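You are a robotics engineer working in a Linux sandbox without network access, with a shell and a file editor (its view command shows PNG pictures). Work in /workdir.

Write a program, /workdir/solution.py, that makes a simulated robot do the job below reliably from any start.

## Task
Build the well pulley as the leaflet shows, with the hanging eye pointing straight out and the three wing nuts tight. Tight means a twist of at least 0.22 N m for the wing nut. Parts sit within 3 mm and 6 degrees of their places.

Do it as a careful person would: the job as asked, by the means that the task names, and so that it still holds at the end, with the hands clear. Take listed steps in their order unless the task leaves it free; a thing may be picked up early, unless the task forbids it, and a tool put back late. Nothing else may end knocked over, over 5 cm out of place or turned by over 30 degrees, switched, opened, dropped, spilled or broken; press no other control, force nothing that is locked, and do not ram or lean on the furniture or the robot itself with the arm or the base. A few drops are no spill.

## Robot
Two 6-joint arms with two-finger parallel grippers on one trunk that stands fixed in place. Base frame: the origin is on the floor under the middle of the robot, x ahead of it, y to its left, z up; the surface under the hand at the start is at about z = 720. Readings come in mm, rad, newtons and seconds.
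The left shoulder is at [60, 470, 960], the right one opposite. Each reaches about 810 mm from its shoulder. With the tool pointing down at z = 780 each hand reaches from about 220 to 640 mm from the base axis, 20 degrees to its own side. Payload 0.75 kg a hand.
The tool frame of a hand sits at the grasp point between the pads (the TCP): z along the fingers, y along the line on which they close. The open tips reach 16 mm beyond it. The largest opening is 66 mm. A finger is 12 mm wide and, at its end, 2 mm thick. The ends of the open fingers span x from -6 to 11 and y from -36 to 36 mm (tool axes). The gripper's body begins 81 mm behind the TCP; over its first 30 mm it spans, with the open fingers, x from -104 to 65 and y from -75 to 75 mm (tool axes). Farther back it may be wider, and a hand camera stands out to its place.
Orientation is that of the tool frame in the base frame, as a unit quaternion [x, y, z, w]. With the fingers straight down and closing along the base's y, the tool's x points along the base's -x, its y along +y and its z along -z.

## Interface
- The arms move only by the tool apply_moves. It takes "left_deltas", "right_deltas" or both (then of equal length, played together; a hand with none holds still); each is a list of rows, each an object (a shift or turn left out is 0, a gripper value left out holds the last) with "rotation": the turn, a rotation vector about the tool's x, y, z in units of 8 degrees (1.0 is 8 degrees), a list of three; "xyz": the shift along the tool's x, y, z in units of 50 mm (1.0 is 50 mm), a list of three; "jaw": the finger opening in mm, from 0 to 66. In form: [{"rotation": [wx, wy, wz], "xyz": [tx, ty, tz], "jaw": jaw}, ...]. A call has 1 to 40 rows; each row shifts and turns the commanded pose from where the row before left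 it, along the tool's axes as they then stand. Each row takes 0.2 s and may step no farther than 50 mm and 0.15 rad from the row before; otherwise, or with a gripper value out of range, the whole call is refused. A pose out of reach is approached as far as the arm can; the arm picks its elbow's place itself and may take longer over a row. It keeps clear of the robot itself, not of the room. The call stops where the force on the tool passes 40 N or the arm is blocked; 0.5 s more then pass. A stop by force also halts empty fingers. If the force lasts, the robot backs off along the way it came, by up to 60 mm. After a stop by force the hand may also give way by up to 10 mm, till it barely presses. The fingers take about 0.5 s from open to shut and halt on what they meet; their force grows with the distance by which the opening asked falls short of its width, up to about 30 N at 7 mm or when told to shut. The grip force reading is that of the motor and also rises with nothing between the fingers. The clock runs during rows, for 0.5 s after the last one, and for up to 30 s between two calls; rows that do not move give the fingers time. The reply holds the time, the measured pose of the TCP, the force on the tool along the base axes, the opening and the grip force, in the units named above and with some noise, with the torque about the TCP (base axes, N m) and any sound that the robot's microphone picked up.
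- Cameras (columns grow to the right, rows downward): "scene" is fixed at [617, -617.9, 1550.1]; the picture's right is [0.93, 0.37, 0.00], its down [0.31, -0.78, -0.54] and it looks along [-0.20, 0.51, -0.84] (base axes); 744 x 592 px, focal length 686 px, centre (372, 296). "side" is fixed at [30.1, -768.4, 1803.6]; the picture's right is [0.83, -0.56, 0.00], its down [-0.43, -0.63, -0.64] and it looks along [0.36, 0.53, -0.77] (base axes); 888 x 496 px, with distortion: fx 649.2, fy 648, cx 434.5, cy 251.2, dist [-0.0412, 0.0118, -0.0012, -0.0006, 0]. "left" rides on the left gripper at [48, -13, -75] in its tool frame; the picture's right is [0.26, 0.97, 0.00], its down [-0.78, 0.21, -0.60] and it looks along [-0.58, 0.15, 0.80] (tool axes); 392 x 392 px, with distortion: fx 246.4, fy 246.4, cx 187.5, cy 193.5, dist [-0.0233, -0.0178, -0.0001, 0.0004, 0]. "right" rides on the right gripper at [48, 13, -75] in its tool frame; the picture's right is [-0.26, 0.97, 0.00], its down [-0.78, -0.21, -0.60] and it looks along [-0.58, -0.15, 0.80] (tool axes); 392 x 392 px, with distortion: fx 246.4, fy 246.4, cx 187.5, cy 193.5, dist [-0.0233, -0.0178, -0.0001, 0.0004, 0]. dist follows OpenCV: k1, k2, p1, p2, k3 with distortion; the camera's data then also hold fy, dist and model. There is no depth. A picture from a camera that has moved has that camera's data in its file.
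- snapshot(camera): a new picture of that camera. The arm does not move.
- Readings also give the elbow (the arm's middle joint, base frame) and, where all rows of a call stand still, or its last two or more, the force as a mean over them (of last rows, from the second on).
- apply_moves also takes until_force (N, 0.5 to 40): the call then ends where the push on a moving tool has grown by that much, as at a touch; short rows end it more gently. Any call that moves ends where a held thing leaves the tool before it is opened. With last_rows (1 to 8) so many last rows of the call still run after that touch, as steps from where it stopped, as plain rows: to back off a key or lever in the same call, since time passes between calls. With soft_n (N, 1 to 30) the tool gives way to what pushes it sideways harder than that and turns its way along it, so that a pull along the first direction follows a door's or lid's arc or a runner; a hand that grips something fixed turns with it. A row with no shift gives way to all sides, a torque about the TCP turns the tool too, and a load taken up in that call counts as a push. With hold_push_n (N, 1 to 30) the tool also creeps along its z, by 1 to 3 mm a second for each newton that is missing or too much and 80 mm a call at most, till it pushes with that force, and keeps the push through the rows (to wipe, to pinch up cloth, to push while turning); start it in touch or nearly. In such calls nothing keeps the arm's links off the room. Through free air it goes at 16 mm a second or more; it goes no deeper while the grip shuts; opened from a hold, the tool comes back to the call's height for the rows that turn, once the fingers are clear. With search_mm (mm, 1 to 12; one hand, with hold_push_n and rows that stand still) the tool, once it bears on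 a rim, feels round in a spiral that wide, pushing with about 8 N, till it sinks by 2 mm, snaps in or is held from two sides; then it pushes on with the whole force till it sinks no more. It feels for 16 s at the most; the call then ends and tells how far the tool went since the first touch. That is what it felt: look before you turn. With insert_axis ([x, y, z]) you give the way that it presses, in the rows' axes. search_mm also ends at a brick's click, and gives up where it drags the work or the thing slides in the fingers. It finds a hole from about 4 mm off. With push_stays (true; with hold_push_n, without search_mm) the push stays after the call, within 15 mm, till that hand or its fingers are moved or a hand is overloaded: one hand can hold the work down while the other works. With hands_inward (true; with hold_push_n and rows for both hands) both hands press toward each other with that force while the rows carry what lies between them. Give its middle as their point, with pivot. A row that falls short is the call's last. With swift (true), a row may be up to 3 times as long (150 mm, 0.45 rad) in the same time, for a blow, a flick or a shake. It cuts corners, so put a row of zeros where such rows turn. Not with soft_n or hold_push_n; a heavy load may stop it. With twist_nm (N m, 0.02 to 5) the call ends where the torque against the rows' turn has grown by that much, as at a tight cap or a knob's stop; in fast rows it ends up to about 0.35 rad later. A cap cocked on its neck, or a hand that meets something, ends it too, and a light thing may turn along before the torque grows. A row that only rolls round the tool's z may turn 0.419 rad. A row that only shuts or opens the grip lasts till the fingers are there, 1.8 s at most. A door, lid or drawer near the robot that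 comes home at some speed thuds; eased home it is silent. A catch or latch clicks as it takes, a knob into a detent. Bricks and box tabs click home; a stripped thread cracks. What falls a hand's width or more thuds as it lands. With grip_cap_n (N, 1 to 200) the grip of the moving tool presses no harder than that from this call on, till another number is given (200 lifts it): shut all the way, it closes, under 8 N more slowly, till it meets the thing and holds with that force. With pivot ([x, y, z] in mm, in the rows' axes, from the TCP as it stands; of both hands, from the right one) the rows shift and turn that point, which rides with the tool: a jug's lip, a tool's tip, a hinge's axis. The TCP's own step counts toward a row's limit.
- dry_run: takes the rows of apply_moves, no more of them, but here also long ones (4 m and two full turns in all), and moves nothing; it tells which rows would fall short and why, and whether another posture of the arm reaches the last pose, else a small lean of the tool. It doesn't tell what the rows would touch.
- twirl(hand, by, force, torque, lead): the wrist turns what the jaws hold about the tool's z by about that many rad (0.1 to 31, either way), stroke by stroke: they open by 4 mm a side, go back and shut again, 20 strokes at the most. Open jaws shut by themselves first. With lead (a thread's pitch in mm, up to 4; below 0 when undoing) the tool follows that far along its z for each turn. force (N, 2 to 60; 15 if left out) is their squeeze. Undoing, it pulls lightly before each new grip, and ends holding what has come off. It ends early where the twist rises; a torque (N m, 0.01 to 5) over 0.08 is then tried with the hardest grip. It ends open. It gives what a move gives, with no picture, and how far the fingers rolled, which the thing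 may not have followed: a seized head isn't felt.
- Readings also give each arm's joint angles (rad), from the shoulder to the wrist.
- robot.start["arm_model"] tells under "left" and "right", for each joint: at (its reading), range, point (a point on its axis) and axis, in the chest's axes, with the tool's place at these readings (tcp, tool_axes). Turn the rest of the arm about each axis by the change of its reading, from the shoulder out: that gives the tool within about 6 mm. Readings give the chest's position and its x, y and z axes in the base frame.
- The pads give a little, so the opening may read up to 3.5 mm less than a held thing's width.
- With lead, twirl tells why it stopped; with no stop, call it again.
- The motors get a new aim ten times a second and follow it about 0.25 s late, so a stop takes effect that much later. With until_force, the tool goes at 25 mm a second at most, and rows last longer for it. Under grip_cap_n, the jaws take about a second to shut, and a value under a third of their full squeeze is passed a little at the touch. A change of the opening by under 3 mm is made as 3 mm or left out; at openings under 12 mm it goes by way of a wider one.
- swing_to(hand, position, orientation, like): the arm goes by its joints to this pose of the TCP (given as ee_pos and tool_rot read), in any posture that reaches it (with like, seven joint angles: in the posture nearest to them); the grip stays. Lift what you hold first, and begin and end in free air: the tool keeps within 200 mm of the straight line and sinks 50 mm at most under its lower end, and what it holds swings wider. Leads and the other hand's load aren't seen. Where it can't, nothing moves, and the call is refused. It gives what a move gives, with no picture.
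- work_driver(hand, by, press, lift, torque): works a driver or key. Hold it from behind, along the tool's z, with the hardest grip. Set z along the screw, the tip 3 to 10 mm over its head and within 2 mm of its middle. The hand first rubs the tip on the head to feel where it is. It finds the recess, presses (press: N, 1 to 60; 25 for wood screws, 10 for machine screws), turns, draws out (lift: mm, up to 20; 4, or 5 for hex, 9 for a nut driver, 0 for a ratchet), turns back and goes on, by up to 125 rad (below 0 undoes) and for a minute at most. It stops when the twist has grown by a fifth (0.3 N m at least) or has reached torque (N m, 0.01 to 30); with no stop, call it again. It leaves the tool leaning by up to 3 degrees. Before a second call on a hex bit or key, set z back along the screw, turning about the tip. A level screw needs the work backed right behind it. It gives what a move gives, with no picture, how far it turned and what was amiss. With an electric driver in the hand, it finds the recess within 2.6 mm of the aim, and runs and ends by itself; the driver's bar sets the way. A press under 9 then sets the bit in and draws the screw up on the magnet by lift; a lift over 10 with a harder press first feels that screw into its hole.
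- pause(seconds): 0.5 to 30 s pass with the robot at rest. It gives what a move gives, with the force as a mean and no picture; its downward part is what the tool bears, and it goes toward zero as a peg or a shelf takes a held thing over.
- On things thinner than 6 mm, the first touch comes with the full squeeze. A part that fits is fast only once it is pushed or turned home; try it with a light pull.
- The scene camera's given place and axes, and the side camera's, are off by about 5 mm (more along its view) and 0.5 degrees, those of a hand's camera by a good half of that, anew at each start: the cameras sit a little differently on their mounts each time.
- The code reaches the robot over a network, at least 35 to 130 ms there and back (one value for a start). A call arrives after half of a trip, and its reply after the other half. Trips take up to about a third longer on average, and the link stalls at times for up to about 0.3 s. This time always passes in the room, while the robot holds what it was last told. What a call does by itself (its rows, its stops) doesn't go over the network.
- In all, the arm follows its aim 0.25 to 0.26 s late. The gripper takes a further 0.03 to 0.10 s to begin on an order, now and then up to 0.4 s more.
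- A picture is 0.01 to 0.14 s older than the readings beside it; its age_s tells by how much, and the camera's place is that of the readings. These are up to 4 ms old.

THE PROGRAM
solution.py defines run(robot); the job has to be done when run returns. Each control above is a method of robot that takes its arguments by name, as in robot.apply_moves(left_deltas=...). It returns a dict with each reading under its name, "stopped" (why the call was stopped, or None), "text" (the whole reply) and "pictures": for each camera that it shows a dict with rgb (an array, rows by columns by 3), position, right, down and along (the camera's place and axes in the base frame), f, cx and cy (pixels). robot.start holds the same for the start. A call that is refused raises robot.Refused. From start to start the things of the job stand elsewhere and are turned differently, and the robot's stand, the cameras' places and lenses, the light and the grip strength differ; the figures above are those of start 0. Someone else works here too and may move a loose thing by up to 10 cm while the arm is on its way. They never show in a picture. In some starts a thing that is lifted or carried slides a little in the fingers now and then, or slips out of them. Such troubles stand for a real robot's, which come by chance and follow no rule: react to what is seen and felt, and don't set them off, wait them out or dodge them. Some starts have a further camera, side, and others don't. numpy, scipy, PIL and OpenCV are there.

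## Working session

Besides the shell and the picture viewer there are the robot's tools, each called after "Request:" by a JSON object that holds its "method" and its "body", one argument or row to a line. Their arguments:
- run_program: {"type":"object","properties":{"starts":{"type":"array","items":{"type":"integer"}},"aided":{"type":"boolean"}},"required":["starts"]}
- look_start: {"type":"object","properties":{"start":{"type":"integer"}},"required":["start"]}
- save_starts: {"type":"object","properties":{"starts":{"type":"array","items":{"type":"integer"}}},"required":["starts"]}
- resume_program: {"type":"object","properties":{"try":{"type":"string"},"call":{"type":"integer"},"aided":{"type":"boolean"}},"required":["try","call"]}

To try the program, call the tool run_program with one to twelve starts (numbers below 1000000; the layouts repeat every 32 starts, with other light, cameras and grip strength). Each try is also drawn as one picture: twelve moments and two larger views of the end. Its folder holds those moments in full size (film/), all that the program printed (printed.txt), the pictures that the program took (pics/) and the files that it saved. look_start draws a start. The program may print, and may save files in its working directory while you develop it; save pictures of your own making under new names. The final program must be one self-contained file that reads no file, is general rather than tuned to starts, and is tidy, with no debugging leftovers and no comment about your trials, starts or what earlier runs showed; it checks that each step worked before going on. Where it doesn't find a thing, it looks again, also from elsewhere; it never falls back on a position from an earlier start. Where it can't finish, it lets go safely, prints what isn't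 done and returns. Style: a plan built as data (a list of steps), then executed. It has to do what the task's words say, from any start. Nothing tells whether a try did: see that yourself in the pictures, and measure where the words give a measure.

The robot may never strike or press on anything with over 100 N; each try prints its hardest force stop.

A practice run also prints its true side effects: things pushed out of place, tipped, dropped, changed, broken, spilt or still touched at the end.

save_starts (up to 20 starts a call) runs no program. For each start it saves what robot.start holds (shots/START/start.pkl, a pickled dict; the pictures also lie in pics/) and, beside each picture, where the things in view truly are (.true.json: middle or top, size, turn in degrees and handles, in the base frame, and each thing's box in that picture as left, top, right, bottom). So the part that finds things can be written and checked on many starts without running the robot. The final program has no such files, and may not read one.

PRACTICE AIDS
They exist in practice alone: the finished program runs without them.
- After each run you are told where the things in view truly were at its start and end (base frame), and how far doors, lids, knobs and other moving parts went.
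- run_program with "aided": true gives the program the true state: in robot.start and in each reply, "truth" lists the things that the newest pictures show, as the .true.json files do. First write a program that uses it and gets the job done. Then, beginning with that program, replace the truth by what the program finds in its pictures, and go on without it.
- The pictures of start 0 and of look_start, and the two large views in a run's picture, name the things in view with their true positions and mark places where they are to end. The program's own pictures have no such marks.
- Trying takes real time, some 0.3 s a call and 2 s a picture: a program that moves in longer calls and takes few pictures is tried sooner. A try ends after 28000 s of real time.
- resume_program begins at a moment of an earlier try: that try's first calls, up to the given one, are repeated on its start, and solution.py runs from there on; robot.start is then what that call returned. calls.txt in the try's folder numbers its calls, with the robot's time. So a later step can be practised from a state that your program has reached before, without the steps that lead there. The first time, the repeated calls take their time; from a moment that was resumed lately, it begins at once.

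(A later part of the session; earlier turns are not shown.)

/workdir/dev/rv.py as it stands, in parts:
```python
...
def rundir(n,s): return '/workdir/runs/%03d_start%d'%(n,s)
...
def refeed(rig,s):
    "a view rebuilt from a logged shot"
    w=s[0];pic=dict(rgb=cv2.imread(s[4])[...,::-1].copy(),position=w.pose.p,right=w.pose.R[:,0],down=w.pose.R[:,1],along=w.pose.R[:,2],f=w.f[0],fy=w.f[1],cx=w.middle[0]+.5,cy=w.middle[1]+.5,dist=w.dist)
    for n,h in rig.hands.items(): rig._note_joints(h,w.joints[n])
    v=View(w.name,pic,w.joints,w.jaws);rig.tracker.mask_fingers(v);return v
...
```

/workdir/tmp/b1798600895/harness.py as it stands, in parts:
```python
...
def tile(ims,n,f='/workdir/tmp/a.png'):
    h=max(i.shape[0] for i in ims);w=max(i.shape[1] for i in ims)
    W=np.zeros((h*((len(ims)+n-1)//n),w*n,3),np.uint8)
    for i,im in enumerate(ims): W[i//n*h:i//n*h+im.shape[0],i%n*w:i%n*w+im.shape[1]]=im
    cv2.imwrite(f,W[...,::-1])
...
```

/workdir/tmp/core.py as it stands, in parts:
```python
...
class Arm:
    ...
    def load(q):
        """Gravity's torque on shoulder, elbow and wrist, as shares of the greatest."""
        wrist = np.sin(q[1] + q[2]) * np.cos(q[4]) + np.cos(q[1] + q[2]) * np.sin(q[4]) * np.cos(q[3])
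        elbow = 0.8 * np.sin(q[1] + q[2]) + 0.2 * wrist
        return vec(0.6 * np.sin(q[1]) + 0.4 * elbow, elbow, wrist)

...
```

```bash
cd /workdir; cat src/p5_planning.py
```

```text
# ------------------------------------------------------------------------------------------------------ planning

PAD = vec(3, 0, 11)     # the point of the tool at which things are held
TIP = vec(3, 0, 16)     # and that with which the shut fingers press
SPARE = 13.0            # how much wider than a thing the fingers are opened
SPINS = stack([flat(Z * 0, a) for a in np.arange(24) * 15 * DEG])


class Room:
    """What a hand has to keep clear of: the table and some (shape, pose) pairs; and poses that have served it ill."""

    def __init__(self, pairs, shunned=()):
        self.pairs, self.shunned = pairs, shunned
        self.cloud = np.vstack([Z * 0] + [pose.out(shape.cloud) for shape, pose in pairs])

    CELL, CORNER, CELLS = 2.0, vec(150, -850), (400, 850)

    def _cells(self, points):
        cells = np.rint((points[..., :2] - self.CORNER) / self.CELL).astype(int)
        return tuple(np.clip(cells[..., i], 0, self.CELLS[i] - 1) for i in (0, 1))

    @cached_property
    def relief(self):
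        """The height of the room over a grid on the table."""
        relief = np.full(self.CELLS, TABLE)
        for shape, pose in self.pairs:
            for solid, planes in zip(shape.solids, shape.planes_by_solid):
                window = tuple(slice(cells.min(), cells.max() + 1) for cells in self._cells(pose.out(solid)))
                places = np.moveaxis(np.mgrid[window], 0, -1) * self.CELL + self.CORNER - pose.p[:2]
                normals = planes[:, :3] @ pose.R.T
                upward = normals[:, 2] > 0
                limits = -(places @ normals[:, :2].T + planes[:, 3]) / (normals[:, 2] + np.where(upward, 1e-6, -1e-6))
                top, bottom = limits[..., upward].min(-1), limits[..., ~upward].max(-1)
                relief[window] = np.maximum(relief[window], np.where(top > bottom, top + pose.p[2], 0))
        return relief

    def height(self, points):
        return self.relief[self._cells(points)]

    def misgivings(self, tools):
        return sum(1.5 * np.exp(-((tools.p - pose.p) ** 2).sum(1) / 400 - ((tools.R - pose.R) ** 2).sum((1, 2)) / 0.3)
                   for pose in self.shunned)

    def rough_costs(self, hand, tools, grip, rise):
        """The costs of many poses of a hand that may stay a little higher; infinite also well inside the relief."""
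        misgivings, tools = self.misgivings(tools), tools.shifted(Z * rise)
        costs = pose_costs(hand, tools) + misgivings
        some = np.flatnonzero(np.isfinite(costs))
        fingers = [shape.cloud[::9] + Y * side * grip.openings[1] / 2 for side, shape in FINGERS.items()]
        for probes, least in ((np.vstack(fingers), -4), (BODY.cloud[::4], 3)):
            points = probes @ tools.R[some].transpose(0, 2, 1) + tools.p[some, None]
            fits = (points[..., 2] - self.height(points)).min(1, initial=np.inf) > least
            costs[some[~fits]], some = np.inf, some[fits]
        return costs

    def gap(self, shape, pose, far=30.0):
        """The least distance of a shape from the room, up to far."""
        points, centre = pose.out(shape.cloud), pose.out(shape.centre)
        gap = min(far, points[:, 2].min() - TABLE)
        for other, where in self.pairs:
            near = norm(points - where.out(other.centre), axis=1) < other.radius + gap
            if near.any():
                gap = min(gap, other.distance(where.into(points[near])).min())
        near = (((self.cloud - centre) ** 2).sum(1) < (shape.radius + gap) ** 2) & (self.cloud[:, 2] > points[:, 2].min() - gap)
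        return min(gap, shape.distance(pose.into(self.cloud[near])).min()) if near.any() else gap

    def finger_gap(self, tool, *openings, far=8.0):
        return min(self.gap(shape, tool.shifted(tool.R[:, 1] * side * opening / 2), far)
                   for side, shape in FINGERS.items() for opening in openings)

    def crowding(self, tool, openings):
        """How little room the hand has at a pose: zero for plenty, infinite where it would touch."""
        body = self.gap(BODY, tool, 20)
        if body < 3.5 or self.finger_gap(tool.shifted(Z * 1.5), *openings) < 1:
            return np.inf
        return (20 - body) / 16 + (6 - self.finger_gap(tool.shifted(Z * 5), *openings, far=6)) / 4


@dataclass
class Grip:
    """A way to hold a thing: the tool's pose in the thing's axes, and the width between the fingers."""
    tool: Pose
    width: float
    cost: float = 0.0
    leeway: float = 3.0     # how much higher it still holds

    @property
    def openings(self):
        return self.width, min(self.width + SPARE, 66)


def grips_at(kind, height, width, reach, azimuths=(0,), cost=0.0, leeway=3.0):
    """Grips across a thing's axis, swung about the closing line by up to reach degrees from straight above."""
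    own = Room([(SHAPES[kind], flat(Z * 1000))])
    turns = [hand_axes((azimuth + 90) * DEG, swing_by * DEG) for azimuth in azimuths for swing_by in range(-reach, reach + 1, 6)]
    grips = [Grip(Pose(Z * height - R @ PAD, R), width, cost, leeway) for R in turns]
    return [grip for grip in grips if own.finger_gap(grip.tool.shifted(Z * 1000), width + 4, far=1) > 0.3]


def grips_by_ends(length, azimuths=(0,), sides=(1,), cost=1.0):
    """Grips along a thing's axis."""
    turns = [rot(Z * azimuth * DEG) @ np.array([side * X, side * Z, -Y]).T for azimuth in azimuths for side in sides]
    return [Grip(Pose(Z * length / 2 - R @ PAD, R), length, cost) for R in turns]


def likes(kind):
    """The motions that leave a thing of this kind looking as it did."""
    flip = Pose(Z * SHAPES[kind].corners[:, 2].max(), rot(X * np.pi))
    spins = SPINS[::{"eye": 24, "studded strap": 24, "nut": 12, "drilled strap": 12, "wheel": 6}.get(kind, 1)]
    if kind in ("nut", "studded strap"):
        return spins
    flipped = flip @ spins
    return Pose(np.vstack([spins.p, flipped.p]), np.vstack([spins.R, flipped.R]))


ROUND_ABOUT = range(0, 360, 30)
GRIPS = {
    "studded strap": grips_at("studded strap", 38, 8, 42, ROUND_ABOUT),
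    # With the camera low, the drilled strap would hide the studs.
    "drilled strap": [grip for grip in grips_at("drilled strap", 2.5, 44, 48, (90,), leeway=4.0) if grip.tool.R[2, 0] > -0.35],
    "washer": grips_at("washer", 2.5, 28, 48),
    "bush": grips_at("bush", 19.5, 16, 90) + grips_by_ends(27),
    "sleeve": grips_at("sleeve", 27, 16, 90) + grips_at("sleeve", 17.5, 16, 90, cost=1.0) + grips_by_ends(35),
    "wheel": grips_at("wheel", 23, 30, 42, range(0, 90, 15)),
    "eye": grips_at("eye", 28.5, 21, 60, ROUND_ABOUT),
    "nut": (grips_at("nut", 14, 39, 180, leeway=4.5) + grips_at("nut", 10, 39, 150, cost=2.0)
            + grips_at("nut", 7, 15, 48, (90,), cost=1.5) + grips_by_ends(9.5, range(-24, 25, 12), (1, -1), 2.0)),
}


@dataclass
class Reach:
    """A pose of a thing that a hand can serve: which one of those offered, how far above it, and the cost."""
    cost: float
    index: int
    rise: float


def cheapest(costs, judge, limit=np.inf, patience=25):
    """The best of some candidates with these least costs; judge(index) gives the further cost and the rise."""
    best = None
    for index in np.argsort(costs)[:patience]:
        if not costs[index] < limit:
            break
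        further, rise = judge(index)
        if costs[index] + further < limit:
            best = Reach(costs[index] + further, index, rise)
            limit = best.cost - 0.05
    return best


def pose_costs(hand, tools):
    """The cost of each pose, as far as the arm alone tells it; the closing line should lie level."""
    lean = np.abs(tools.R[:, 2, 1])
    return (np.maximum(hand.strain(tools), hand.strain(tools.shifted(Z * 25)))
            + np.where((lean < 0.65) & (tools.axis[:, 2] < -0.45), (lean / 0.3) ** 2, np.inf))


def least_tilts(hand, points):
    """How far the fingers have to point away from the shoulder for their tips to reach each point."""
    tilts, length = np.arange(0, 61, 1) * DEG, hand.palm + 16
    offsets = (points - hand.shoulder)[..., None, :]
    wrists = np.hypot(norm(offsets[..., :2], axis=-1) - length * np.sin(tilts), offsets[..., 2] + length * np.cos(tilts))
    reach = np.abs(hand.upper + hand.fore * np.exp(1j * np.maximum(0.66 - 0.55 * tilts, 0.46)))
    return tilts[np.minimum((np.minimum.accumulate(wrists - reach, -1) > 0).sum(-1), len(tilts) - 1)]


def upright_tool(hand, place, yaw, point, roll):
    """The most upright pose with a point of the tool at a place and its x along yaw or against it.

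    Of the two, it is the one at which the wrist is nearer to a roll.
    """
    lean = rot(cross(level(heading(place - hand.shoulder)), Z) * least_tilts(hand, place))
    tools = [Pose(place - R @ point, R) for R in (lean @ hand_axes(yaw), lean @ hand_axes(yaw + np.pi))]
    return min(tools, key=lambda tool: abs(hand.solve(tool)[5] - roll))


def plan_taking(hand, room, grip, poses, limit=np.inf):
    """At which of a thing's like poses a grip takes it best. Close over a surface, the fingers stay a little higher."""
    tools = poses @ grip.tool

    def judge(index):
        rise = np.clip(0.3 - room.finger_gap(tools[index], *grip.openings, far=1), 0, grip.leeway)
        return rise / 4 + room.crowding(tools[index].shifted(Z * rise), grip.openings), rise

    return cheapest(room.rough_costs(hand, tools, grip, 2), judge, limit)


@dataclass
class Goals:
    """Poses in which a thing may be left, with their costs, and how far above them it may be let go."""
    poses: Pose
    costs: np.ndarray
    fall: float = 0.0


def plan_leaving(hand, room, grip, goals, limit=np.inf):
    """In which of the goals a grip leaves a thing best, and how far above it the fingers have to open."""
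    tools = goals.poses @ grip.tool

    def judge(index):
        rises = np.r_[0:min(goals.fall, 5):1.5, 6:goals.fall:4, goals.fall]
        best = room.crowding(tools[index].shifted(Z * goals.fall), grip.openings) + goals.fall / 20, goals.fall
        for rise in rises[:-1]:
            tool = tools[index].shifted(Z * rise)
            if np.isfinite(best[0]) and rise / 20 < best[0] and np.isfinite(hand.strain(tool)):
                best = min(best, (room.crowding(tool, grip.openings) + rise / 20, rise))
        return best

    return cheapest(room.rough_costs(hand, tools, grip, goals.fall) + goals.costs, judge, limit)


@dataclass
class Transfer:
    """How a hand can take a thing to one of some goals; its grip holds for the thing's pose as it is tracked."""
    cost: float
    hand: Hand
    like: Pose
    grip: Grip
    rise: float


def plan_transfer(hands, room, kind, pose, goals, limit):
    """The best way to take a thing from a pose to a goal with one grip, or None."""
    alike = likes(kind)
    poses = pose @ alike
    options = [(grip.cost + pose_costs(hand, poses @ grip.tool).min(), hand, grip) for hand in hands for grip in GRIPS[kind]]
    best = None
    for least, hand, grip in sorted(options, key=lambda option: option[0]):
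        if least >= limit:
            break
        least_leave = (pose_costs(hand, goals.poses.shifted(Z * goals.fall) @ grip.tool) + goals.costs).min(initial=np.inf)
        take = least + least_leave < limit and plan_taking(hand, room, grip, poses, limit - grip.cost - least_leave)
        leave = take and plan_leaving(hand, room, grip, goals, limit - grip.cost - take.cost)
        if leave:
            best = Transfer(grip.cost + take.cost + leave.cost, hand, alike[take.index], grip, take.rise)
            limit = best.cost - 0.05
    return best


def onward_costs(hands, room, kind, poses, goals):
    """For many poses of a thing, about what it costs at least to take it on from there to some goals."""
    alike, costs = likes(kind), np.full(len(poses.p), np.inf)
    alike = alike[np.abs(alike.R[:, 0, 0]) > 0.99]
    for hand in hands:
        for grip in GRIPS[kind]:
            leave = grip.cost + (room.rough_costs(hand, goals.poses @ grip.tool, grip, goals.fall) + goals.costs).min(initial=np.inf)
            for like in alike if np.isfinite(leave) else ():
                some = np.flatnonzero(costs > leave)
                costs[some] = np.minimum(costs[some], leave + room.rough_costs(hand, poses[some] @ like @ grip.tool, grip, 2))
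    return costs


def free_spots(room, grounds, radius, span):
    """Points with level, free ground within a radius, also of the points up to a span to their left and right.

    The grounds are given by a top corner and a pose.
    """
    def swept(points):
        return np.vstack([np.array(points) + Y * y for y in np.linspace(-span, span, 1 + span // 10)])

    around = swept([Z * 0] + [level(a) * r for r in np.arange(radius + 6, 0, -4) for a in np.arange(0, 6.28, 4 / r)])
    under = swept([level(a) * 17 for a in np.arange(8) * np.pi / 4])
    spots = []
    for (x, y, z), pose in grounds:
        for spot in pose.out(np.array([(a, b, z) for a in np.arange(20 - x, x, 20) for b in np.arange(20 - y, y, 20)])):
            if room.height(spot + around).max() < spot[2] + 1.5 and room.height(spot + under).min() > spot[2] - 1.5:
                spots.append(spot)
    return np.array(spots).reshape(-1, 3)


def goals_at(spots, kind, tilts):
    """The poses of a thing on spots, turned and then tilted about its x; tilts maps degrees to costs.

    The drilled strap lies from left to right, and drops a little, since the fingertips reach below it.
    """
    shape, (spins, fall) = SHAPES[kind], (SPINS[6::12], 6.0) if kind == "drilled strap" else (SPINS, 1.5)
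    R = np.vstack([spins.R @ rot(X * tilt * DEG) for tilt in tilts])
    offsets = -R @ shape.centre - np.outer((R[:, 2] @ (shape.corners - shape.centre).T).min(1), Z)
    poses = Pose((spots[:, None] + offsets).reshape(-1, 3), np.tile(R, (len(spots), 1, 1)))
    return Goals(poses, np.tile(np.repeat(vec(*tilts.values()), len(spins.p)), len(spots)), fall)


OUTLOOKS = np.array([hand_axes(yaw * DEG, tilt * DEG) for yaw in range(0, 360, 20) for tilt in (-30, -15, 0, 15)])


def plan_look(hands, room, point, distance, sights):
    """A hand and a pose from which it sees a point, as far as can be from some earlier lines of sight."""
    def option(hand):
        sight = OUTLOOKS @ hand.mount.R @ unit(vec(0, -0.2, 1))
        tools = Pose(point - sight * distance - OUTLOOKS @ hand.mount.p, OUTLOOKS)
        alike = sum(np.exp(-((sight - earlier) ** 2).sum(1) / 0.25) for earlier in sights)
        effort = np.abs((hand.inverse(tools) - hand.q) * vec(1, 1, 1, 0.3, 0.3, 0.15)).max(1)

        def judge(index):
            eye, tool = point - sight[index] * distance, tools[index]
            blocked = sum(shape.hides(pose.into(point[None]), pose.into(eye), 4)[0] for shape, pose in room.pairs)
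            cramped = room.gap(BODY, tool) < 20 or room.finger_gap(tool, 66, far=20) < 15
            return np.inf if cramped else 3.0 * blocked, 0

        reach = cheapest(hand.strain(tools) + room.misgivings(tools) + 3 * alike + 0.5 * effort, judge, patience=60)
        return (reach.cost, hand, tools[reach.index], sight[reach.index]) if reach else (np.inf, None, None, None)

    return min(map(option, hands), key=lambda found: found[0])[1:]


def plan_way(hand, room, goal, load=None, clearance=22, pace=26):
    """A path of the joints to goal that arches over the room. The load is the held (shape, pose in the tool)."""
    def gap(q):
        tool = hand.true(q)
        gaps = [room.gap(BODY, tool), room.finger_gap(tool, hand.width, far=30)]
        return min(gaps + [room.gap(load[0], tool @ load[1])] if load else gaps)

    def path(arch, shares):
        height = np.clip(np.minimum(shares, 1 - shares) / 0.25, 0, 1) * (arch > 0)
        along = shares if arch == 0 else np.clip((shares - 0.1) / 0.8, 0, 1)
        return hand.q + np.outer(along, goal - hand.q) - np.outer(np.sin(height * np.pi / 2), vec(0, arch, 0, 0, 0, 0))

    length = np.abs((goal - hand.q) * vec(550, 550, 450, 220, 220, 190)).max()
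    ends, best = (gap(hand.q), gap(goal)), None
    for arch in (0, 0.03, 0.07, 0.15, 0.25, 0.4, 0.6):
        steps = (length + 1100 * arch) / pace
        shares = np.linspace(0, 1, int(steps * 1.3) + 3)[1:-1]
        from_ends = steps * pace / 3 * np.c_[shares, 1 - shares]
        needed = np.minimum(clearance, (np.array(ends) - 2 + from_ends / 2).min(1))
        lack = max(need - gap(q) for need, q in zip(needed, path(arch, shares)))
        if best is None or lack < best[0] - 2:
            best = lack, path(arch, eased(steps))
        if lack <= 0:
            break
    if best[0] > 16:
        raise Trouble(f"the {hand.name} hand finds no free way")
    return best[1]
```

```bash
cd /workdir/dev; cat > q60.py <<'E'
from rv import *
d=rundir(35,400)
ims=[]
for n in ['1635_left','1711_left','1797_left','1885_left','1969_left','2051_left','2140_left','2228_left','2311_left','2292_left','2290_left','1598_right']:
    im=cv2.imread(f'{d}/pics/{n}.png')[...,::-1].copy();j=json.load(open(f'{d}/pics/{n}.json'))
    if n=='1635_left': print(j)
    print(n,np.round(j['position'],1),np.round(j['along'],3))
    im=cv2.resize(im[70:290,80:300],None,fx=2,fy=2,interpolation=cv2.INTER_CUBIC);cv2.putText(im,n,(5,15),0,.5,(255,255,0));ims.append(im)
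tile(ims,4)
E
python3 q60.py; ls ../runs/035_start400/pics | grep png | sort -n | tail -150 | head -42| tr '\n' ' '
```

```text
{'position': [388.7, -31.5, 854.1], 'right': [0.9283, -0.1867, 0.3217], 'down': [-0.3649, -0.6258, 0.6894], 'along': [0.0727, -0.7573, -0.6491], 'f': 246.4, 'cx': 187.5, 'cy': 193.5, 'fy': 246.4, 'dist': [-0.0233, -0.0178, -0.0001, 0.0004, 0], 'model': 'radial', 'age_s': 0.04}
1635_left [388.7 -31.5 854.1] [ 0.1 -0.8 -0.6]
1711_left [ 365.7 -121.7  868.1] [ 0.4  0.4 -0.8]
1797_left [393.1 -32.4 852.8] [ 0.  -0.8 -0.7]
1885_left [396.2 -34.7 852.5] [ 0.  -0.8 -0.7]
1969_left [395.2 -33.7 852. ] [ 0.  -0.8 -0.6]
2051_left [397.9 -36.  852.3] [ 0.  -0.8 -0.7]
2140_left [400.6 -37.8 852.6] [ 0.  -0.8 -0.7]
2228_left [403.2 -40.6 859.6] [ 0.  -0.8 -0.7]
2311_left [ 367.6 -126.8  867.3] [ 0.5  0.3 -0.8]
2292_left [ 356.1 -124.1  878.8] [ 0.5  0.3 -0.8]
2290_left [ 345.3 -117.1  885.7] [ 0.5  0.3 -0.8]
1598_right [ 408.  -206.9  889.5] [-0.1  0.2 -1. ]
1304_right.png 1306_right.png 1319_right.png 1356_right.png 1358_right.png 1360_right.png 1362_right.png 1365_left.png 1367_left.png 1383_left.png 1387_right.png 1389_right.png 1401_right.png 1419_right.png 1420_right.png 1426_left.png 1428_left.png 1431_right.png 1433_right.png 1445_right.png 1450_left.png 1452_left.png 1463_left.png 1483_left.png 1484_left.png 1486_left.png 1488_left.png 1499_left.png 1520_left.png 1521_left.png 1527_right.png 1529_right.png 1532_left.png 1534_left.png 1546_left.png 1550_right.png 1552_right.png 1561_right.png 1589_right.png 1590_right.png 1596_right.png 1598_right.png 
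```

View /workdir/tmp/a.png

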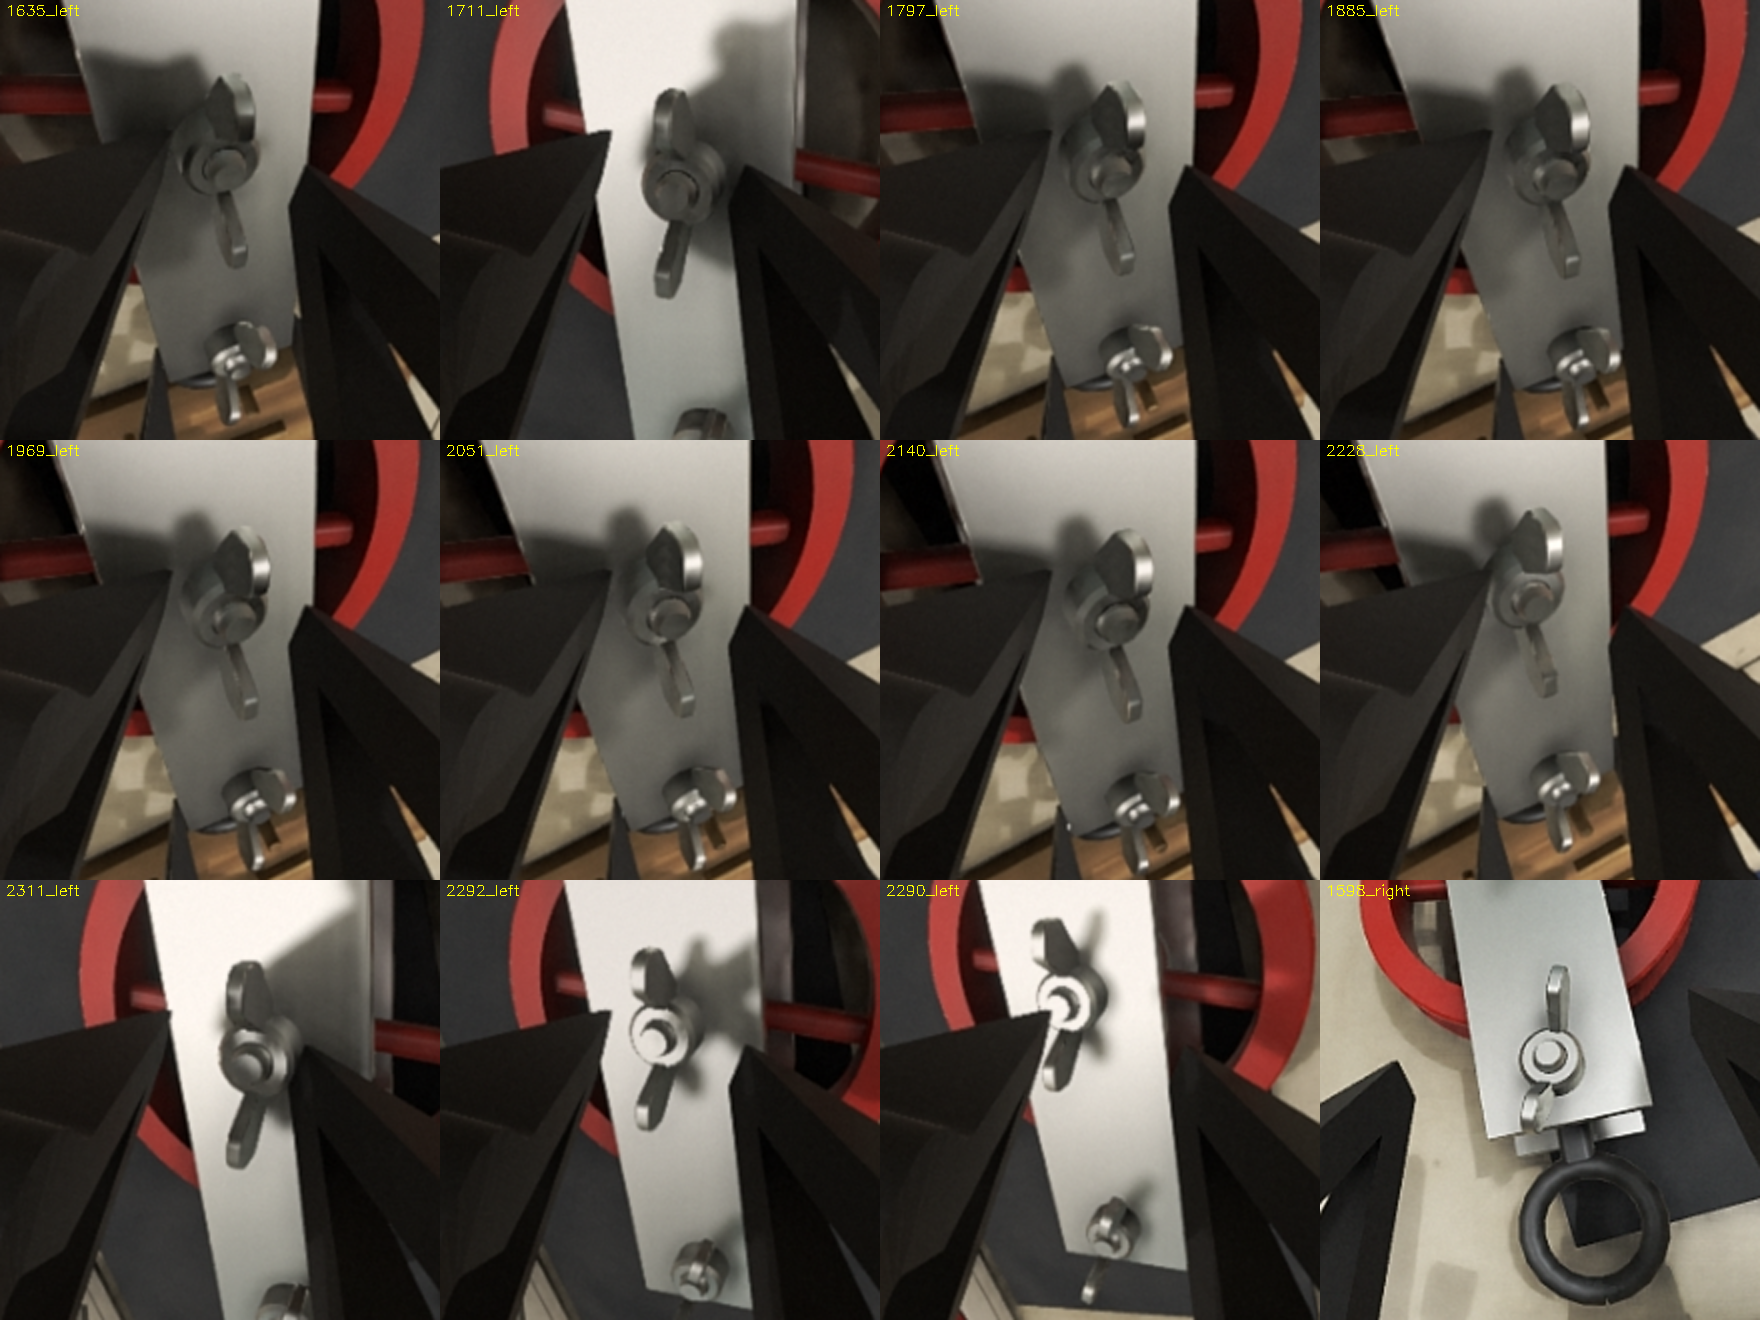

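```bash
cd /workdir; cat src/p3_vision.py
```

```text
# ------------------------------------------------------------------------------------------------------ pictures

BINS = 8


def ramp(value, none, full):
    return np.clip((value - none) / (full - none), 0, 1)


TABLE_COLOUR = vec(209, 201, 182)     # that of the table, in a picture that is well balanced
# How well a colour (lightness, warmth, redness) suits a material.
TINTS = {
    "wood": lambda light, warm, red: ramp(warm, 0.35, 0.55) * ramp(2 * red - warm, 0.35, 0.1),
    "rubber": lambda light, warm, red: ramp(light, 1.42, 1.25) * ramp(warm, 0.3, 0.15),
    "red": lambda light, warm, red: ramp(2 * red - warm, 0.1, 0.35),
    "brass": lambda light, warm, red: ramp(warm, 0.8, 1.1) * ramp(warm - 2 * red, 0, 0.3),
    "black": lambda light, warm, red: ramp(light, 1.35, 1.05) * ramp(warm, 0.6, 0.4),
    "pale": lambda light, warm, red: ramp(light, 1.15, 1.4) * ramp(warm, 0.45, 0.25),
    "grey": lambda light, warm, red: ramp(light, 0.75, 0.95) * ramp(warm, 0.65, 0.4),
}


def camera_pose(picture):
    u, _, v = np.linalg.svd(np.array([picture["right"], picture["down"], picture["along"]], float).T)
    return Pose(vec(*picture["position"]), u @ v)


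def sample(image, pixels, how=cv2.INTER_LINEAR):
    """The image's values at a rows x columns x 2 array of pixel positions; zero outside."""
    return cv2.remap(image, pixels.astype(np.float32), None, how)


class View:
    """A picture, with the state of the arms when it was taken."""

    def __init__(self, name, picture, joints, jaws, gains=1):
        self.name, self.joints, self.jaws = name, joints, jaws
        self.pose = camera_pose(picture)
        self.f = vec(picture["f"], picture.get("fy", picture["f"]))
        self.middle = vec(picture["cx"], picture["cy"]) - 0.5
        self.dist = vec(*picture.get("dist", np.zeros(5)))
        self.develop(np.asarray(picture["rgb"])[..., :3], gains)
        self.free = np.zeros(self.rgb.shape[:2], np.uint8)
        self.free[2:-2, 2:-2] = 1

    def develop(self, rgb, gains):
        """Works out the colours of a picture whose channels are multiplied by some gains."""
        self.rgb = rgb * np.float32(gains)
        smooth = cv2.GaussianBlur(self.rgb, (0, 0), 0.8)
        logs = np.log(smooth + 14)
        # Lightness, warmth and redness; the last two hardly change in a shadow.
        self.colour = np.dstack([np.sqrt(smooth.mean(2) + 12) / 8, 1.2 * (logs[..., 0] - logs[..., 2]),
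                                 1.2 * (logs[..., 0] - logs[..., 1])])
        self.gain = np.ones_like(self.colour)
        self._ridges = self._lit = None

    def light_up(self):
        """Has faint steps of lightness count as edges wherever all is dark, as on the mat."""
        bright = ramp(self.colour[..., 0], 1.2, 1.4).astype(np.float32)
        dark = (1 - cv2.dilate(bright, np.ones((5, 5)))) * ramp(cv2.blur(bright, (41, 41)), 0.45, 0.25)
        self.gain, self._ridges = (1 + dark[..., None] * vec(1.4, -0.5, -0.5)).astype(np.float32), None

    def lit(self):
        """A copy of the view that is lit up."""
        if self._lit is None:
            self._lit = copy(self)
            self._lit.light_up()
        self._lit.pose = self.pose
        return self._lit

    def pixels(self, points):
        local = self.pose.into(points)
        xy = local[..., :2] / np.maximum(local[..., 2:], 1e-2)
        r2 = np.minimum((xy * xy).sum(-1, keepdims=True), 1.6)
        k1, k2, p1, p2, k3 = self.dist
        slant = 2 * (xy @ vec(p2, p1))[..., None]
        return self.f * (xy * (1 + r2 * (k1 + r2 * (k2 + r2 * k3)) + slant) + r2 * vec(p2, p1)) + self.middle

    def gradients(self, points):
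        """How column and row change with the place of each point: n x 2 x 3."""
        local = self.pose.into(points)
        g = np.zeros((len(points), 2, 3))
        g[:, 0, 0] = g[:, 1, 1] = 1
        g[:, :, 2] = -local[:, :2] / local[:, 2:]
        return (g * self.f[:, None] / local[:, 2, None, None]) @ self.pose.R.T

    def shows(self, points):
        """Which points lie in the picture, and not behind the hand's own fingers."""
        u = np.rint(np.clip(self.pixels(points), 0, vec(*self.free.shape[::-1]) - 1)).astype(int)
        return (self.free[u[..., 1], u[..., 0]] > 0) & (self.pose.into(points)[..., 2] > 20)

    def ridges(self):
        """How strong an edge of each direction is at each pixel, from 0 to 1."""
        if self._ridges is None:
            gx, gy = (self.gain * cv2.Sobel(self.colour, -1, *order, scale=1 / 8) for order in ((1, 0), (0, 1)))
            xx, xy, yy = (gx * gx).sum(2), (gx * gy).sum(2), (gy * gy).sum(2)
            total = xx + yy + 1e-9
            strength = np.clip((np.sqrt(total) - 0.012) / 0.05, 0, 1)
            self._ridges = np.array([
                strength * ((xx * c * c + 2 * xy * c * s + yy * s * s) / total) ** 3
                for c, s, _ in map(level, np.arange(BINS) * np.pi / BINS)], np.float32)
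        return self._ridges

    def edge_support(self, pixels, normals):
        """The strength of an edge with each normal at pixel positions (... x n x 2)."""
        height, width = self.free.shape
        bins = np.rint(np.arctan2(normals[:, 1], normals[:, 0]) * BINS / np.pi).astype(int) % BINS
        column = np.clip(pixels[..., 0] + 0.5, 0, width - 1).astype(int)
        row = np.clip(pixels[..., 1] + 0.5, 0, height - 1).astype(int)
        return self.ridges()[bins, row, column]

    def tint(self, material):
        return TINTS[material](*np.moveaxis(self.colour, 2, 0))

    def wood_edges(self, pixels, normals, reach):
        """How far along each outward normal the wood ends for good, and how clearly."""
        steps = np.arange(-reach - 8, reach + 8) + 0.5
        grid = pixels[:, None] + steps[:, None] * normals[:, None]
        wood, free = sample(self.tint("wood"), grid), sample(self.free, grid, 0) > 0
        means = np.lib.stride_tricks.sliding_window_view((wood - 0.5) * free, 8, 1).mean(2)
        beyond = np.cumsum((wood * free)[:, ::-1], 1)[:, ::-1]
        drops = means[:, :-8] - means[:, 8:] - 0.2 * np.c_[beyond[:, 16:], 0 * beyond[:, 0]]
        return drops.argmax(1) - reach, ramp(drops.max(1), 0.5, 0.75), np.zeros(len(pixels))

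    def nearest_edges(self, pixels, normals, reach):
        """How far along each normal the nearest clear edge lies, how clear it is, and its step in lightness."""
        steps = np.arange(-reach - 1, reach + 1.01, 0.5)
        grid = pixels[:, None] + steps[:, None] * normals[:, None]
        sideways = (normals[:, ::-1] * (-1, 1))[:, None]
        profile = sum(sample(self.colour, grid + k * sideways) for k in (-1, 0, 1)) / 3
        slopes = (profile[:, 2:] - profile[:, :-2]) * sample(self.gain, grid[:, 1:-1])
        size, steps = norm(slopes, axis=2), steps[1:-1]
        inner = size[:, 1:-1]
        peaks = (inner > size[:, 2:]) & (inner >= size[:, :-2]) & (sample(self.free, grid[:, 2:-2], 0) > 0)
        scores = peaks * np.sqrt(np.minimum(inner, 0.15)) * np.exp(-0.5 * (steps[1:-1] / (0.8 * reach)) ** 2)
        i, j = np.arange(len(pixels)), scores.argmax(1) + 1
        before, at, after = size[i, j - 1], size[i, j], size[i, j + 1]
        offsets = steps[j] + np.clip(0.25 * (before - after) / np.minimum(before - 2 * at + after, -1e-9), -0.5, 0.5)
        return offsets, np.clip((at - 0.015) / 0.05, 0, 1) * (scores.max(1) > 0), slopes[i, j, 0]


@dataclass
class Edges:
    """The outline of one thing in one picture."""
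    points: np.ndarray
    pixels: np.ndarray
    normals: np.ndarray
    gradients: np.ndarray
    outer: np.ndarray
    weights: np.ndarray


def edges_in(view, shape, pose, hiders=()):
    """The edges of a shape that a view should show; hiders are (shape, pose) pairs that may be in the way."""
    points, tangents, outward, lengths = shape.outline(pose.into(view.pose.p))
    points = pose.out(points)
    keep = view.shows(points)
    for other, where in hiders:
        if keep.any():
            keep[keep] = ~other.hides(where.into(points[keep]), where.into(view.pose.p), 0.6)
    points = points[keep]
    gradients = view.gradients(points)
    along = np.einsum("nij,nj->ni", gradients, tangents[keep] @ pose.R.T)
    normals = unit(along)[:, ::-1] * (-1, 1)
    side = np.einsum("ni,nij,nj->n", normals, gradients, outward[keep] @ pose.R.T)
    normals[side < 0] *= -1
    return Edges(points, view.pixels(points), normals, gradients, side != 0, norm(along, axis=1) * lengths[keep])


def edge_share(scenes, shape, pose):
    """How much of a shape's outline lies on edges in some (view, hiders) pairs."""
    outlines = [(view, edges_in(view, shape, pose, hiders)) for view, hiders in scenes]
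    found = sum(view.edge_support(edges.pixels, edges.normals) @ edges.weights for view, edges in outlines)
    return found / (40 + sum(edges.weights.sum() for _, edges in outlines))


# --------------------------------------------------------------------------------------------------- the tracker

class Thing:
    """Something in the room. Its pose is kept in the axes of its holder: a hand, another thing or none."""

    def __init__(self, kind, slot):
        self.kind, self.shape, self.slot = kind, SHAPES[kind], slot
        self.pose = None
        self.holder = None
        self.origin = None     # the pose from which it was last taken
        self.lost_at = None    # where it was last known to be, while it is missing
        self.tries = 0
        self.support = 0.0     # the share of its outline that the last pictures bore out
        self.shown = 0.0       # the length of that outline in pixels
        self.dark = kind in ("sleeve", "eye")
        self.least_support = 0.2 if kind == "nut" else 0.3     # a bright nut has faint edges


@dataclass
class Misfit:
    """How far the edges of a thing lie off in a picture; columns @ states is how that changes with the filter's state."""
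    thing: Thing
    edges: Edges
    offsets: np.ndarray
    clarity: np.ndarray
    weights: np.ndarray
    columns: np.ndarray
    states: np.ndarray


def twist_about_origin(centre):
    """Turns a shift and a turn about a centre into the same motion about the origin."""
    return np.block([[np.eye(3), skew(centre)], [np.zeros((3, 3)), np.eye(3)]])


class Tracker:
    """An iterated Kalman filter over the errors of the arms and the poses of the things."""

    CORRELATION = 25.0     # edge pixels that count as one measurement
    EDGE_NOISE = 0.4
    SWELL = 0.8            # by how many pixels a thing may look too large or too small, as its background has it

    def __init__(self, arms, kinds):
        self.arms = arms
        width = len(Arm.SPREAD)
        self.arm_slots = {name: slice(i * width, (i + 1) * width) for i, name in enumerate(arms)}
        # Blur makes light areas look larger, by an amount of each camera's own.
        self.glow_slots = {name: 2 * width + i for i, name in enumerate(arms)}
        self.glow = dict.fromkeys(arms, 0.0)
        first = 2 * width + 2
        self.things = [Thing(kind, slice(first + 6 * i, first + 6 * i + 6)) for i, kind in enumerate(kinds)]
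        self.cov = np.diag(np.r_[Arm.SPREAD, Arm.SPREAD, 0.4, 0.4, np.ones(6 * len(kinds))] ** 2)
        # Over the table, an arm's errors add up to only some millimetres at the fingertips.
        for name, arm in arms.items():
            tool, twists = self._tool_twists(name, arm.inverse(Pose(vec(450, 0.75 * arm.shoulder[1], TABLE + 60), DOWN)))
            for row, noise in zip(twist_about_origin(-tool.p)[:3] @ twists, (2.5, 3.5, 3.5)):
                self._take_in(row, 0.0, noise)

    def _take_in(self, row, surprise, noise):
        """One measurement: how it changes with the state, by how much it differs from what was expected, and its noise."""
        gain = self.cov @ row / (row @ self.cov @ row + noise ** 2)
        self.cov = self.cov - np.outer(gain, row @ self.cov)
        self._apply(gain * surprise)

    def touch(self, thing, ground, joints, height):
        """Takes in that a thing's foot has come to bear at a height in the axes of another thing."""
        (pose, twists), (frame, others) = (self._thing_twists(each, joints) for each in (thing, ground))
        row = frame.axis @ twist_about_origin(-pose.p)[:3] @ (twists - others)
        self._take_in(row, np.clip(height - frame.into(pose.p)[2], -3, 3), 0.6)

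    def known(self):
        return [thing for thing in self.things if thing.pose is not None and getattr(thing.holder, "pose", 0) is not None]

    def pose_of(self, thing, joints):
        holder = thing.holder
        if holder is None:
            return thing.pose
        return (holder.true(joints[holder.name]) if isinstance(holder, Arm) else self.pose_of(holder, joints)) @ thing.pose

    def put(self, thing, pose, spread, holder=None, seen_by=None):
        """Starts a thing's estimate afresh; spread holds the doubts in its three shifts and three turns.

        A loose thing also shares the errors of the view that it was seen by.
        """
        thing.pose, thing.holder = pose, holder
        shared = np.zeros((6, len(self.cov)))
        if seen_by is not None:
            shared = twist_about_origin(-pose.out(thing.shape.centre)) @ self.aim(seen_by) * (vec(*spread) > 0.002)[:, None]
        self.cov[thing.slot, :] = shared @ self.cov
        self.cov[:, thing.slot] = self.cov[thing.slot, :].T
        self.cov[thing.slot, thing.slot] = shared @ self.cov @ shared.T + np.diag(vec(*spread) ** 2)

    def state(self):
        return ([arm.errors.copy() for arm in self.arms.values()], dict(self.glow), self.cov.copy(),
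                [(thing.pose, thing.support, thing.shown) for thing in self.things])

    def restore(self, state):
        errors, glow, cov, fits = state
        self.glow, self.cov = dict(glow), cov.copy()
        for arm, saved in zip(self.arms.values(), errors):
            arm.errors = saved.copy()
        for thing, fit in zip(self.things, fits):
            thing.pose, thing.support, thing.shown = fit

    def doubt(self, thing, spread, riders=()):
        """Allows for a thing to have moved by about so much, and some others along with it."""
        moves = np.zeros((len(self.cov), 6))
        for each in (thing, *riders):
            moves[each.slot] = twist_about_origin(thing.pose.out(thing.shape.centre) - each.pose.out(each.shape.centre))
        self.cov += moves * vec(*spread) ** 2 @ moves.T

    def arm_moved(self, name, travel):
        """What was learnt about the arm's error at one place fades with the way that it has gone (mm)."""
        keep = np.exp(-travel / 80)
        first = self.arm_slots[name].start
        rest = slice(first + Arm.REST.start, first + Arm.REST.stop)
        self.arms[name].errors[Arm.REST] *= keep
        self.cov[rest, :] *= keep
        self.cov[:, rest] *= keep
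        self.cov[rest, rest] += np.diag(Arm.SPREAD[Arm.REST] ** 2) * (1 - keep * keep)

    def _tool_twists(self, name, q):
        tool, columns = self.arms[name].true(q, twists=True)
        twists = np.zeros((6, len(self.cov)))
        first = self.arm_slots[name].start
        twists[:, first:first + columns.shape[1]] = twist_about_origin(tool.p) @ columns
        return tool, twists

    def aim(self, view):
        """Puts a hand's view where its camera truly is; returns how that changes with the filter's state."""
        tool, twists = self._tool_twists(view.name, view.joints[view.name])
        view.pose = tool @ self.arms[view.name].true_mount()
        last = self.arm_slots[view.name].stop
        twists[:, last - 6:last] = twist_about_origin(view.pose.p) @ np.kron(np.eye(2), tool.R)
        return twists

    def _thing_twists(self, thing, joints):
        holder = thing.holder
        if holder is None:
            frame, twists = flat(Z * 0), np.zeros((6, len(self.cov)))
        elif isinstance(holder, Arm):
            frame, twists = self._tool_twists(holder.name, joints[holder.name])
        else:
            frame, twists = self._thing_twists(holder, joints)
        pose = frame @ thing.pose
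        twists[:, thing.slot] = twist_about_origin(pose.out(thing.shape.centre)) @ np.kron(np.eye(2), frame.R)
        return pose, twists

    def _apply(self, change):
        for name, arm in self.arms.items():
            arm.errors += change[self.arm_slots[name]]
            self.glow[name] += change[self.glow_slots[name]]
        for thing in self.known():
            twist = change[thing.slot]
            thing.pose = thing.pose.turned(rot(twist[3:]), thing.pose.out(thing.shape.centre)).shifted(twist[:3])

    def fingers(self, name, view):
        tool = self.arms[name].true(view.joints[name])
        return [(shape, tool.shifted(tool.R[:, 1] * side * view.jaws[name] / 2)) for side, shape in FINGERS.items()]

    def mask_fingers(self, view):
        self.aim(view)
        covered = np.zeros_like(view.free)
        for shape, pose in self.fingers(view.name, view):
            for solid in shape.solids:
                points = np.linspace(solid[:, None], solid[None], 9).reshape(-1, 3)
                points = pose.out(points)
                points = points[view.pose.into(points)[:, 2] > 4]
                if len(points):
                    outline = cv2.convexHull(np.clip(view.pixels(points), -3000, 3000).astype(np.int32))
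                    cv2.fillConvexPoly(covered, outline, 1)
        dark = cv2.morphologyEx((view.colour[..., 0] < 1.05).astype(np.uint8), cv2.MORPH_OPEN, np.ones((3, 3)))
        covered |= cv2.dilate(covered, np.ones((11, 11))) & dark
        view.free &= 1 - cv2.dilate(covered, np.ones((5, 5)))

    def hiders(self, view, but=None):
        pairs = [(thing.shape, self.pose_of(thing, view.joints)) for thing in self.known() if thing is not but]
        return pairs + [pair for name in self.arms if name != view.name for pair in self.fingers(name, view)]

    def _outlines(self, views, things):
        """For each view and thing: the edges, and how they move with the filter's state."""
        found = []
        for view in views:
            camera = self.aim(view)
            hiders = self.hiders(view)
            own = {id(thing): i for i, thing in enumerate(self.known())}
            for thing in things:
                pose, twists = self._thing_twists(thing, view.joints)
                centre = view.pose.into(pose.out(thing.shape.centre))
                if norm(centre) - thing.shape.radius > 380 or centre[2] + thing.shape.radius < 0.6 * norm(centre):
                    continue
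                others = [pair for i, pair in enumerate(hiders) if i != own[id(thing)]]
                edges = edges_in(view, thing.shape, pose, others)
                if edges.weights.sum() > 25:
                    found.append((view.lit() if thing.dark and thing.holder is None else view, thing, edges, twists - camera))
        return found

    @staticmethod
    def _pixel_twists(edges):
        """How each edge point moves in the picture with a motion about the origin: n x 2 x 6."""
        return np.concatenate([edges.gradients, cross(edges.points[:, None], edges.gradients)], axis=2)

    def _search(self, outlines):
        """The change of state that lays the outlines best on edges, along the three most doubtful directions."""
        values, vectors = np.linalg.eigh(self.cov)
        root = vectors * np.sqrt(np.maximum(values, 0))
        picked = [np.arange(len(edges.points))[::1 + len(edges.points) // 90] for _, _, edges, _ in outlines]
        moves = [self._pixel_twists(edges)[i] @ (twists @ root) for (_, _, edges, twists), i in zip(outlines, picked)]
        across = np.vstack([np.einsum("ni,nik->nk", edges.normals[i], move)
                            for (_, _, edges, _), i, move in zip(outlines, picked, moves)])
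        squares, directions = np.linalg.eigh(across.T @ across / len(across))
        sizes, directions = np.sqrt(np.abs(squares[::-1])), directions.T[::-1]
        if sizes[0] < 0.9:
            return np.zeros(len(root)), sizes[0]
        counts = np.clip(np.ceil(sizes[:3] * 2.8 / 1.2), 0, (16, 14, 6)).astype(int)
        grid = np.stack(np.meshgrid(*[np.linspace(-2.8, 2.8, 2 * n + 1) * (n > 0) for n in counts]), -1).reshape(-1, 3)
        grid = grid[norm(grid, axis=1) < 3.3]
        scores = np.zeros(len(grid))
        for (view, _, edges, _), i, move in zip(outlines, picked, moves):
            pixels = edges.pixels[i] + np.einsum("nik,gk->gni", move @ directions[:3].T, grid)
            scores += view.edge_support(pixels, edges.normals[i]).mean(1) * np.sqrt(edges.weights.sum())
        best = grid[np.argmax(scores * np.exp(-0.01 * (grid ** 2).sum(1)))]
        return root @ (best @ directions[:3]), sizes[0]

    def _measure(self, outlines, reach):
        """The misfits of outlines against the edges within so many pixels of them."""
        rows = []
        for view, thing, edges, twists in outlines:
            if reach > 8:
                offsets, clarity, lighter = view.wood_edges(edges.pixels, edges.normals, reach)
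                clarity *= edges.outer
            else:
                offsets, clarity, lighter = view.nearest_edges(edges.pixels, edges.normals, reach)
            weights = edges.weights / self.CORRELATION / self.EDGE_NOISE ** 2
            pairs = cKDTree(edges.pixels).query_pairs(3.5, output_type="ndarray")
            apart = np.abs(((edges.pixels[pairs[:, 0]] - edges.pixels[pairs[:, 1]]) * edges.normals[pairs[:, 0]]).sum(1))
            weights[np.unique(pairs[apart > 1.2])] *= 0.25
            glow = -np.clip(lighter / 0.12, -1, 1)
            columns = np.c_[np.einsum("ni,nik->nk", edges.normals, self._pixel_twists(edges)), glow]
            states = np.vstack([twists, np.eye(1, len(self.cov), self.glow_slots[view.name])])
            rows.append(Misfit(thing, edges, offsets - glow * self.glow[view.name], clarity, weights, columns, states))
        return rows

    def update(self, views, things=None, rough=False):
        """Fits things (all known ones, unless named) to pictures. One that the pictures don't bear out is left.

        A rough fit, of the boards alone, may begin far off and goes by their colour at first.
        """
        things = [thing for thing in (self.known() if things is None else things) if thing.kind != "leaflet"]
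        for thing in things:
            thing.support = thing.shown = 0.0
        while things:
            saved = self.state()
            self.cov = self._fit(views, things, rough)
            doubted = [thing for thing in things if thing.shown > 0 and thing.support < thing.least_support]
            if not doubted:
                break
            verdicts = [(thing.support, thing.shown) for thing in doubted]
            self.restore(saved)
            for thing, verdict in zip(doubted, verdicts):
                thing.support, thing.shown = verdict
            things = [thing for thing in things if thing not in doubted]
        for view in views:
            self.aim(view)

    def _fit(self, views, things, rough):
        outlines = self._outlines(views, things)
        if not outlines:
            return self.cov
        total, doubt = (np.zeros(len(self.cov)), 5) if rough else self._search(outlines)
        self._apply(total)
        for reach in [45, 30, 20, 12] * rough + [8, 6] * bool(doubt > 6) + [5, 4] * bool(doubt > 2) + [3, 2, 2]:
            rows = self._measure(self._outlines(views, things), reach)
            change, misses = np.zeros(len(total)), [row.offsets for row in rows]
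            for _ in range(4):
                information, pull, swells = np.zeros_like(self.cov), np.zeros(len(total)), []
                for row, miss in zip(rows, misses):
                    trust = row.weights * row.clarity / (1 + (miss / (0.4 * reach)) ** 2) ** 2 * (2 / reach) ** 2
                    outer = trust * row.edges.outer
                    swells.append(outer / (outer.sum() + self.SWELL ** -2))
                    weighted = row.columns.T * trust - np.outer(outer @ row.columns, swells[-1])
                    information += row.states.T @ (weighted @ row.columns) @ row.states
                    pull += row.states.T @ (weighted @ row.offsets)
                cov = np.linalg.solve(np.eye(len(total)) + self.cov @ information, self.cov)
                change = cov @ (pull + information @ total) - total
                misses = [row.offsets - row.columns @ (row.states @ change) for row in rows]
                misses = [miss - row.edges.outer * (swell @ miss) for row, miss, swell in zip(rows, misses, swells)]
            self._apply(change)
            total = total + change
        for thing in things:
            fits = [(row.edges.weights, row.clarity * (np.abs(miss) < 1.2)) for row, miss in zip(rows, misses) if row.thing is thing]
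            thing.shown = sum(lengths.sum() for lengths, _ in fits)
            thing.support = sum(lengths @ good for lengths, good in fits) / max(thing.shown, 1)
        return (cov + cov.T) / 2
```

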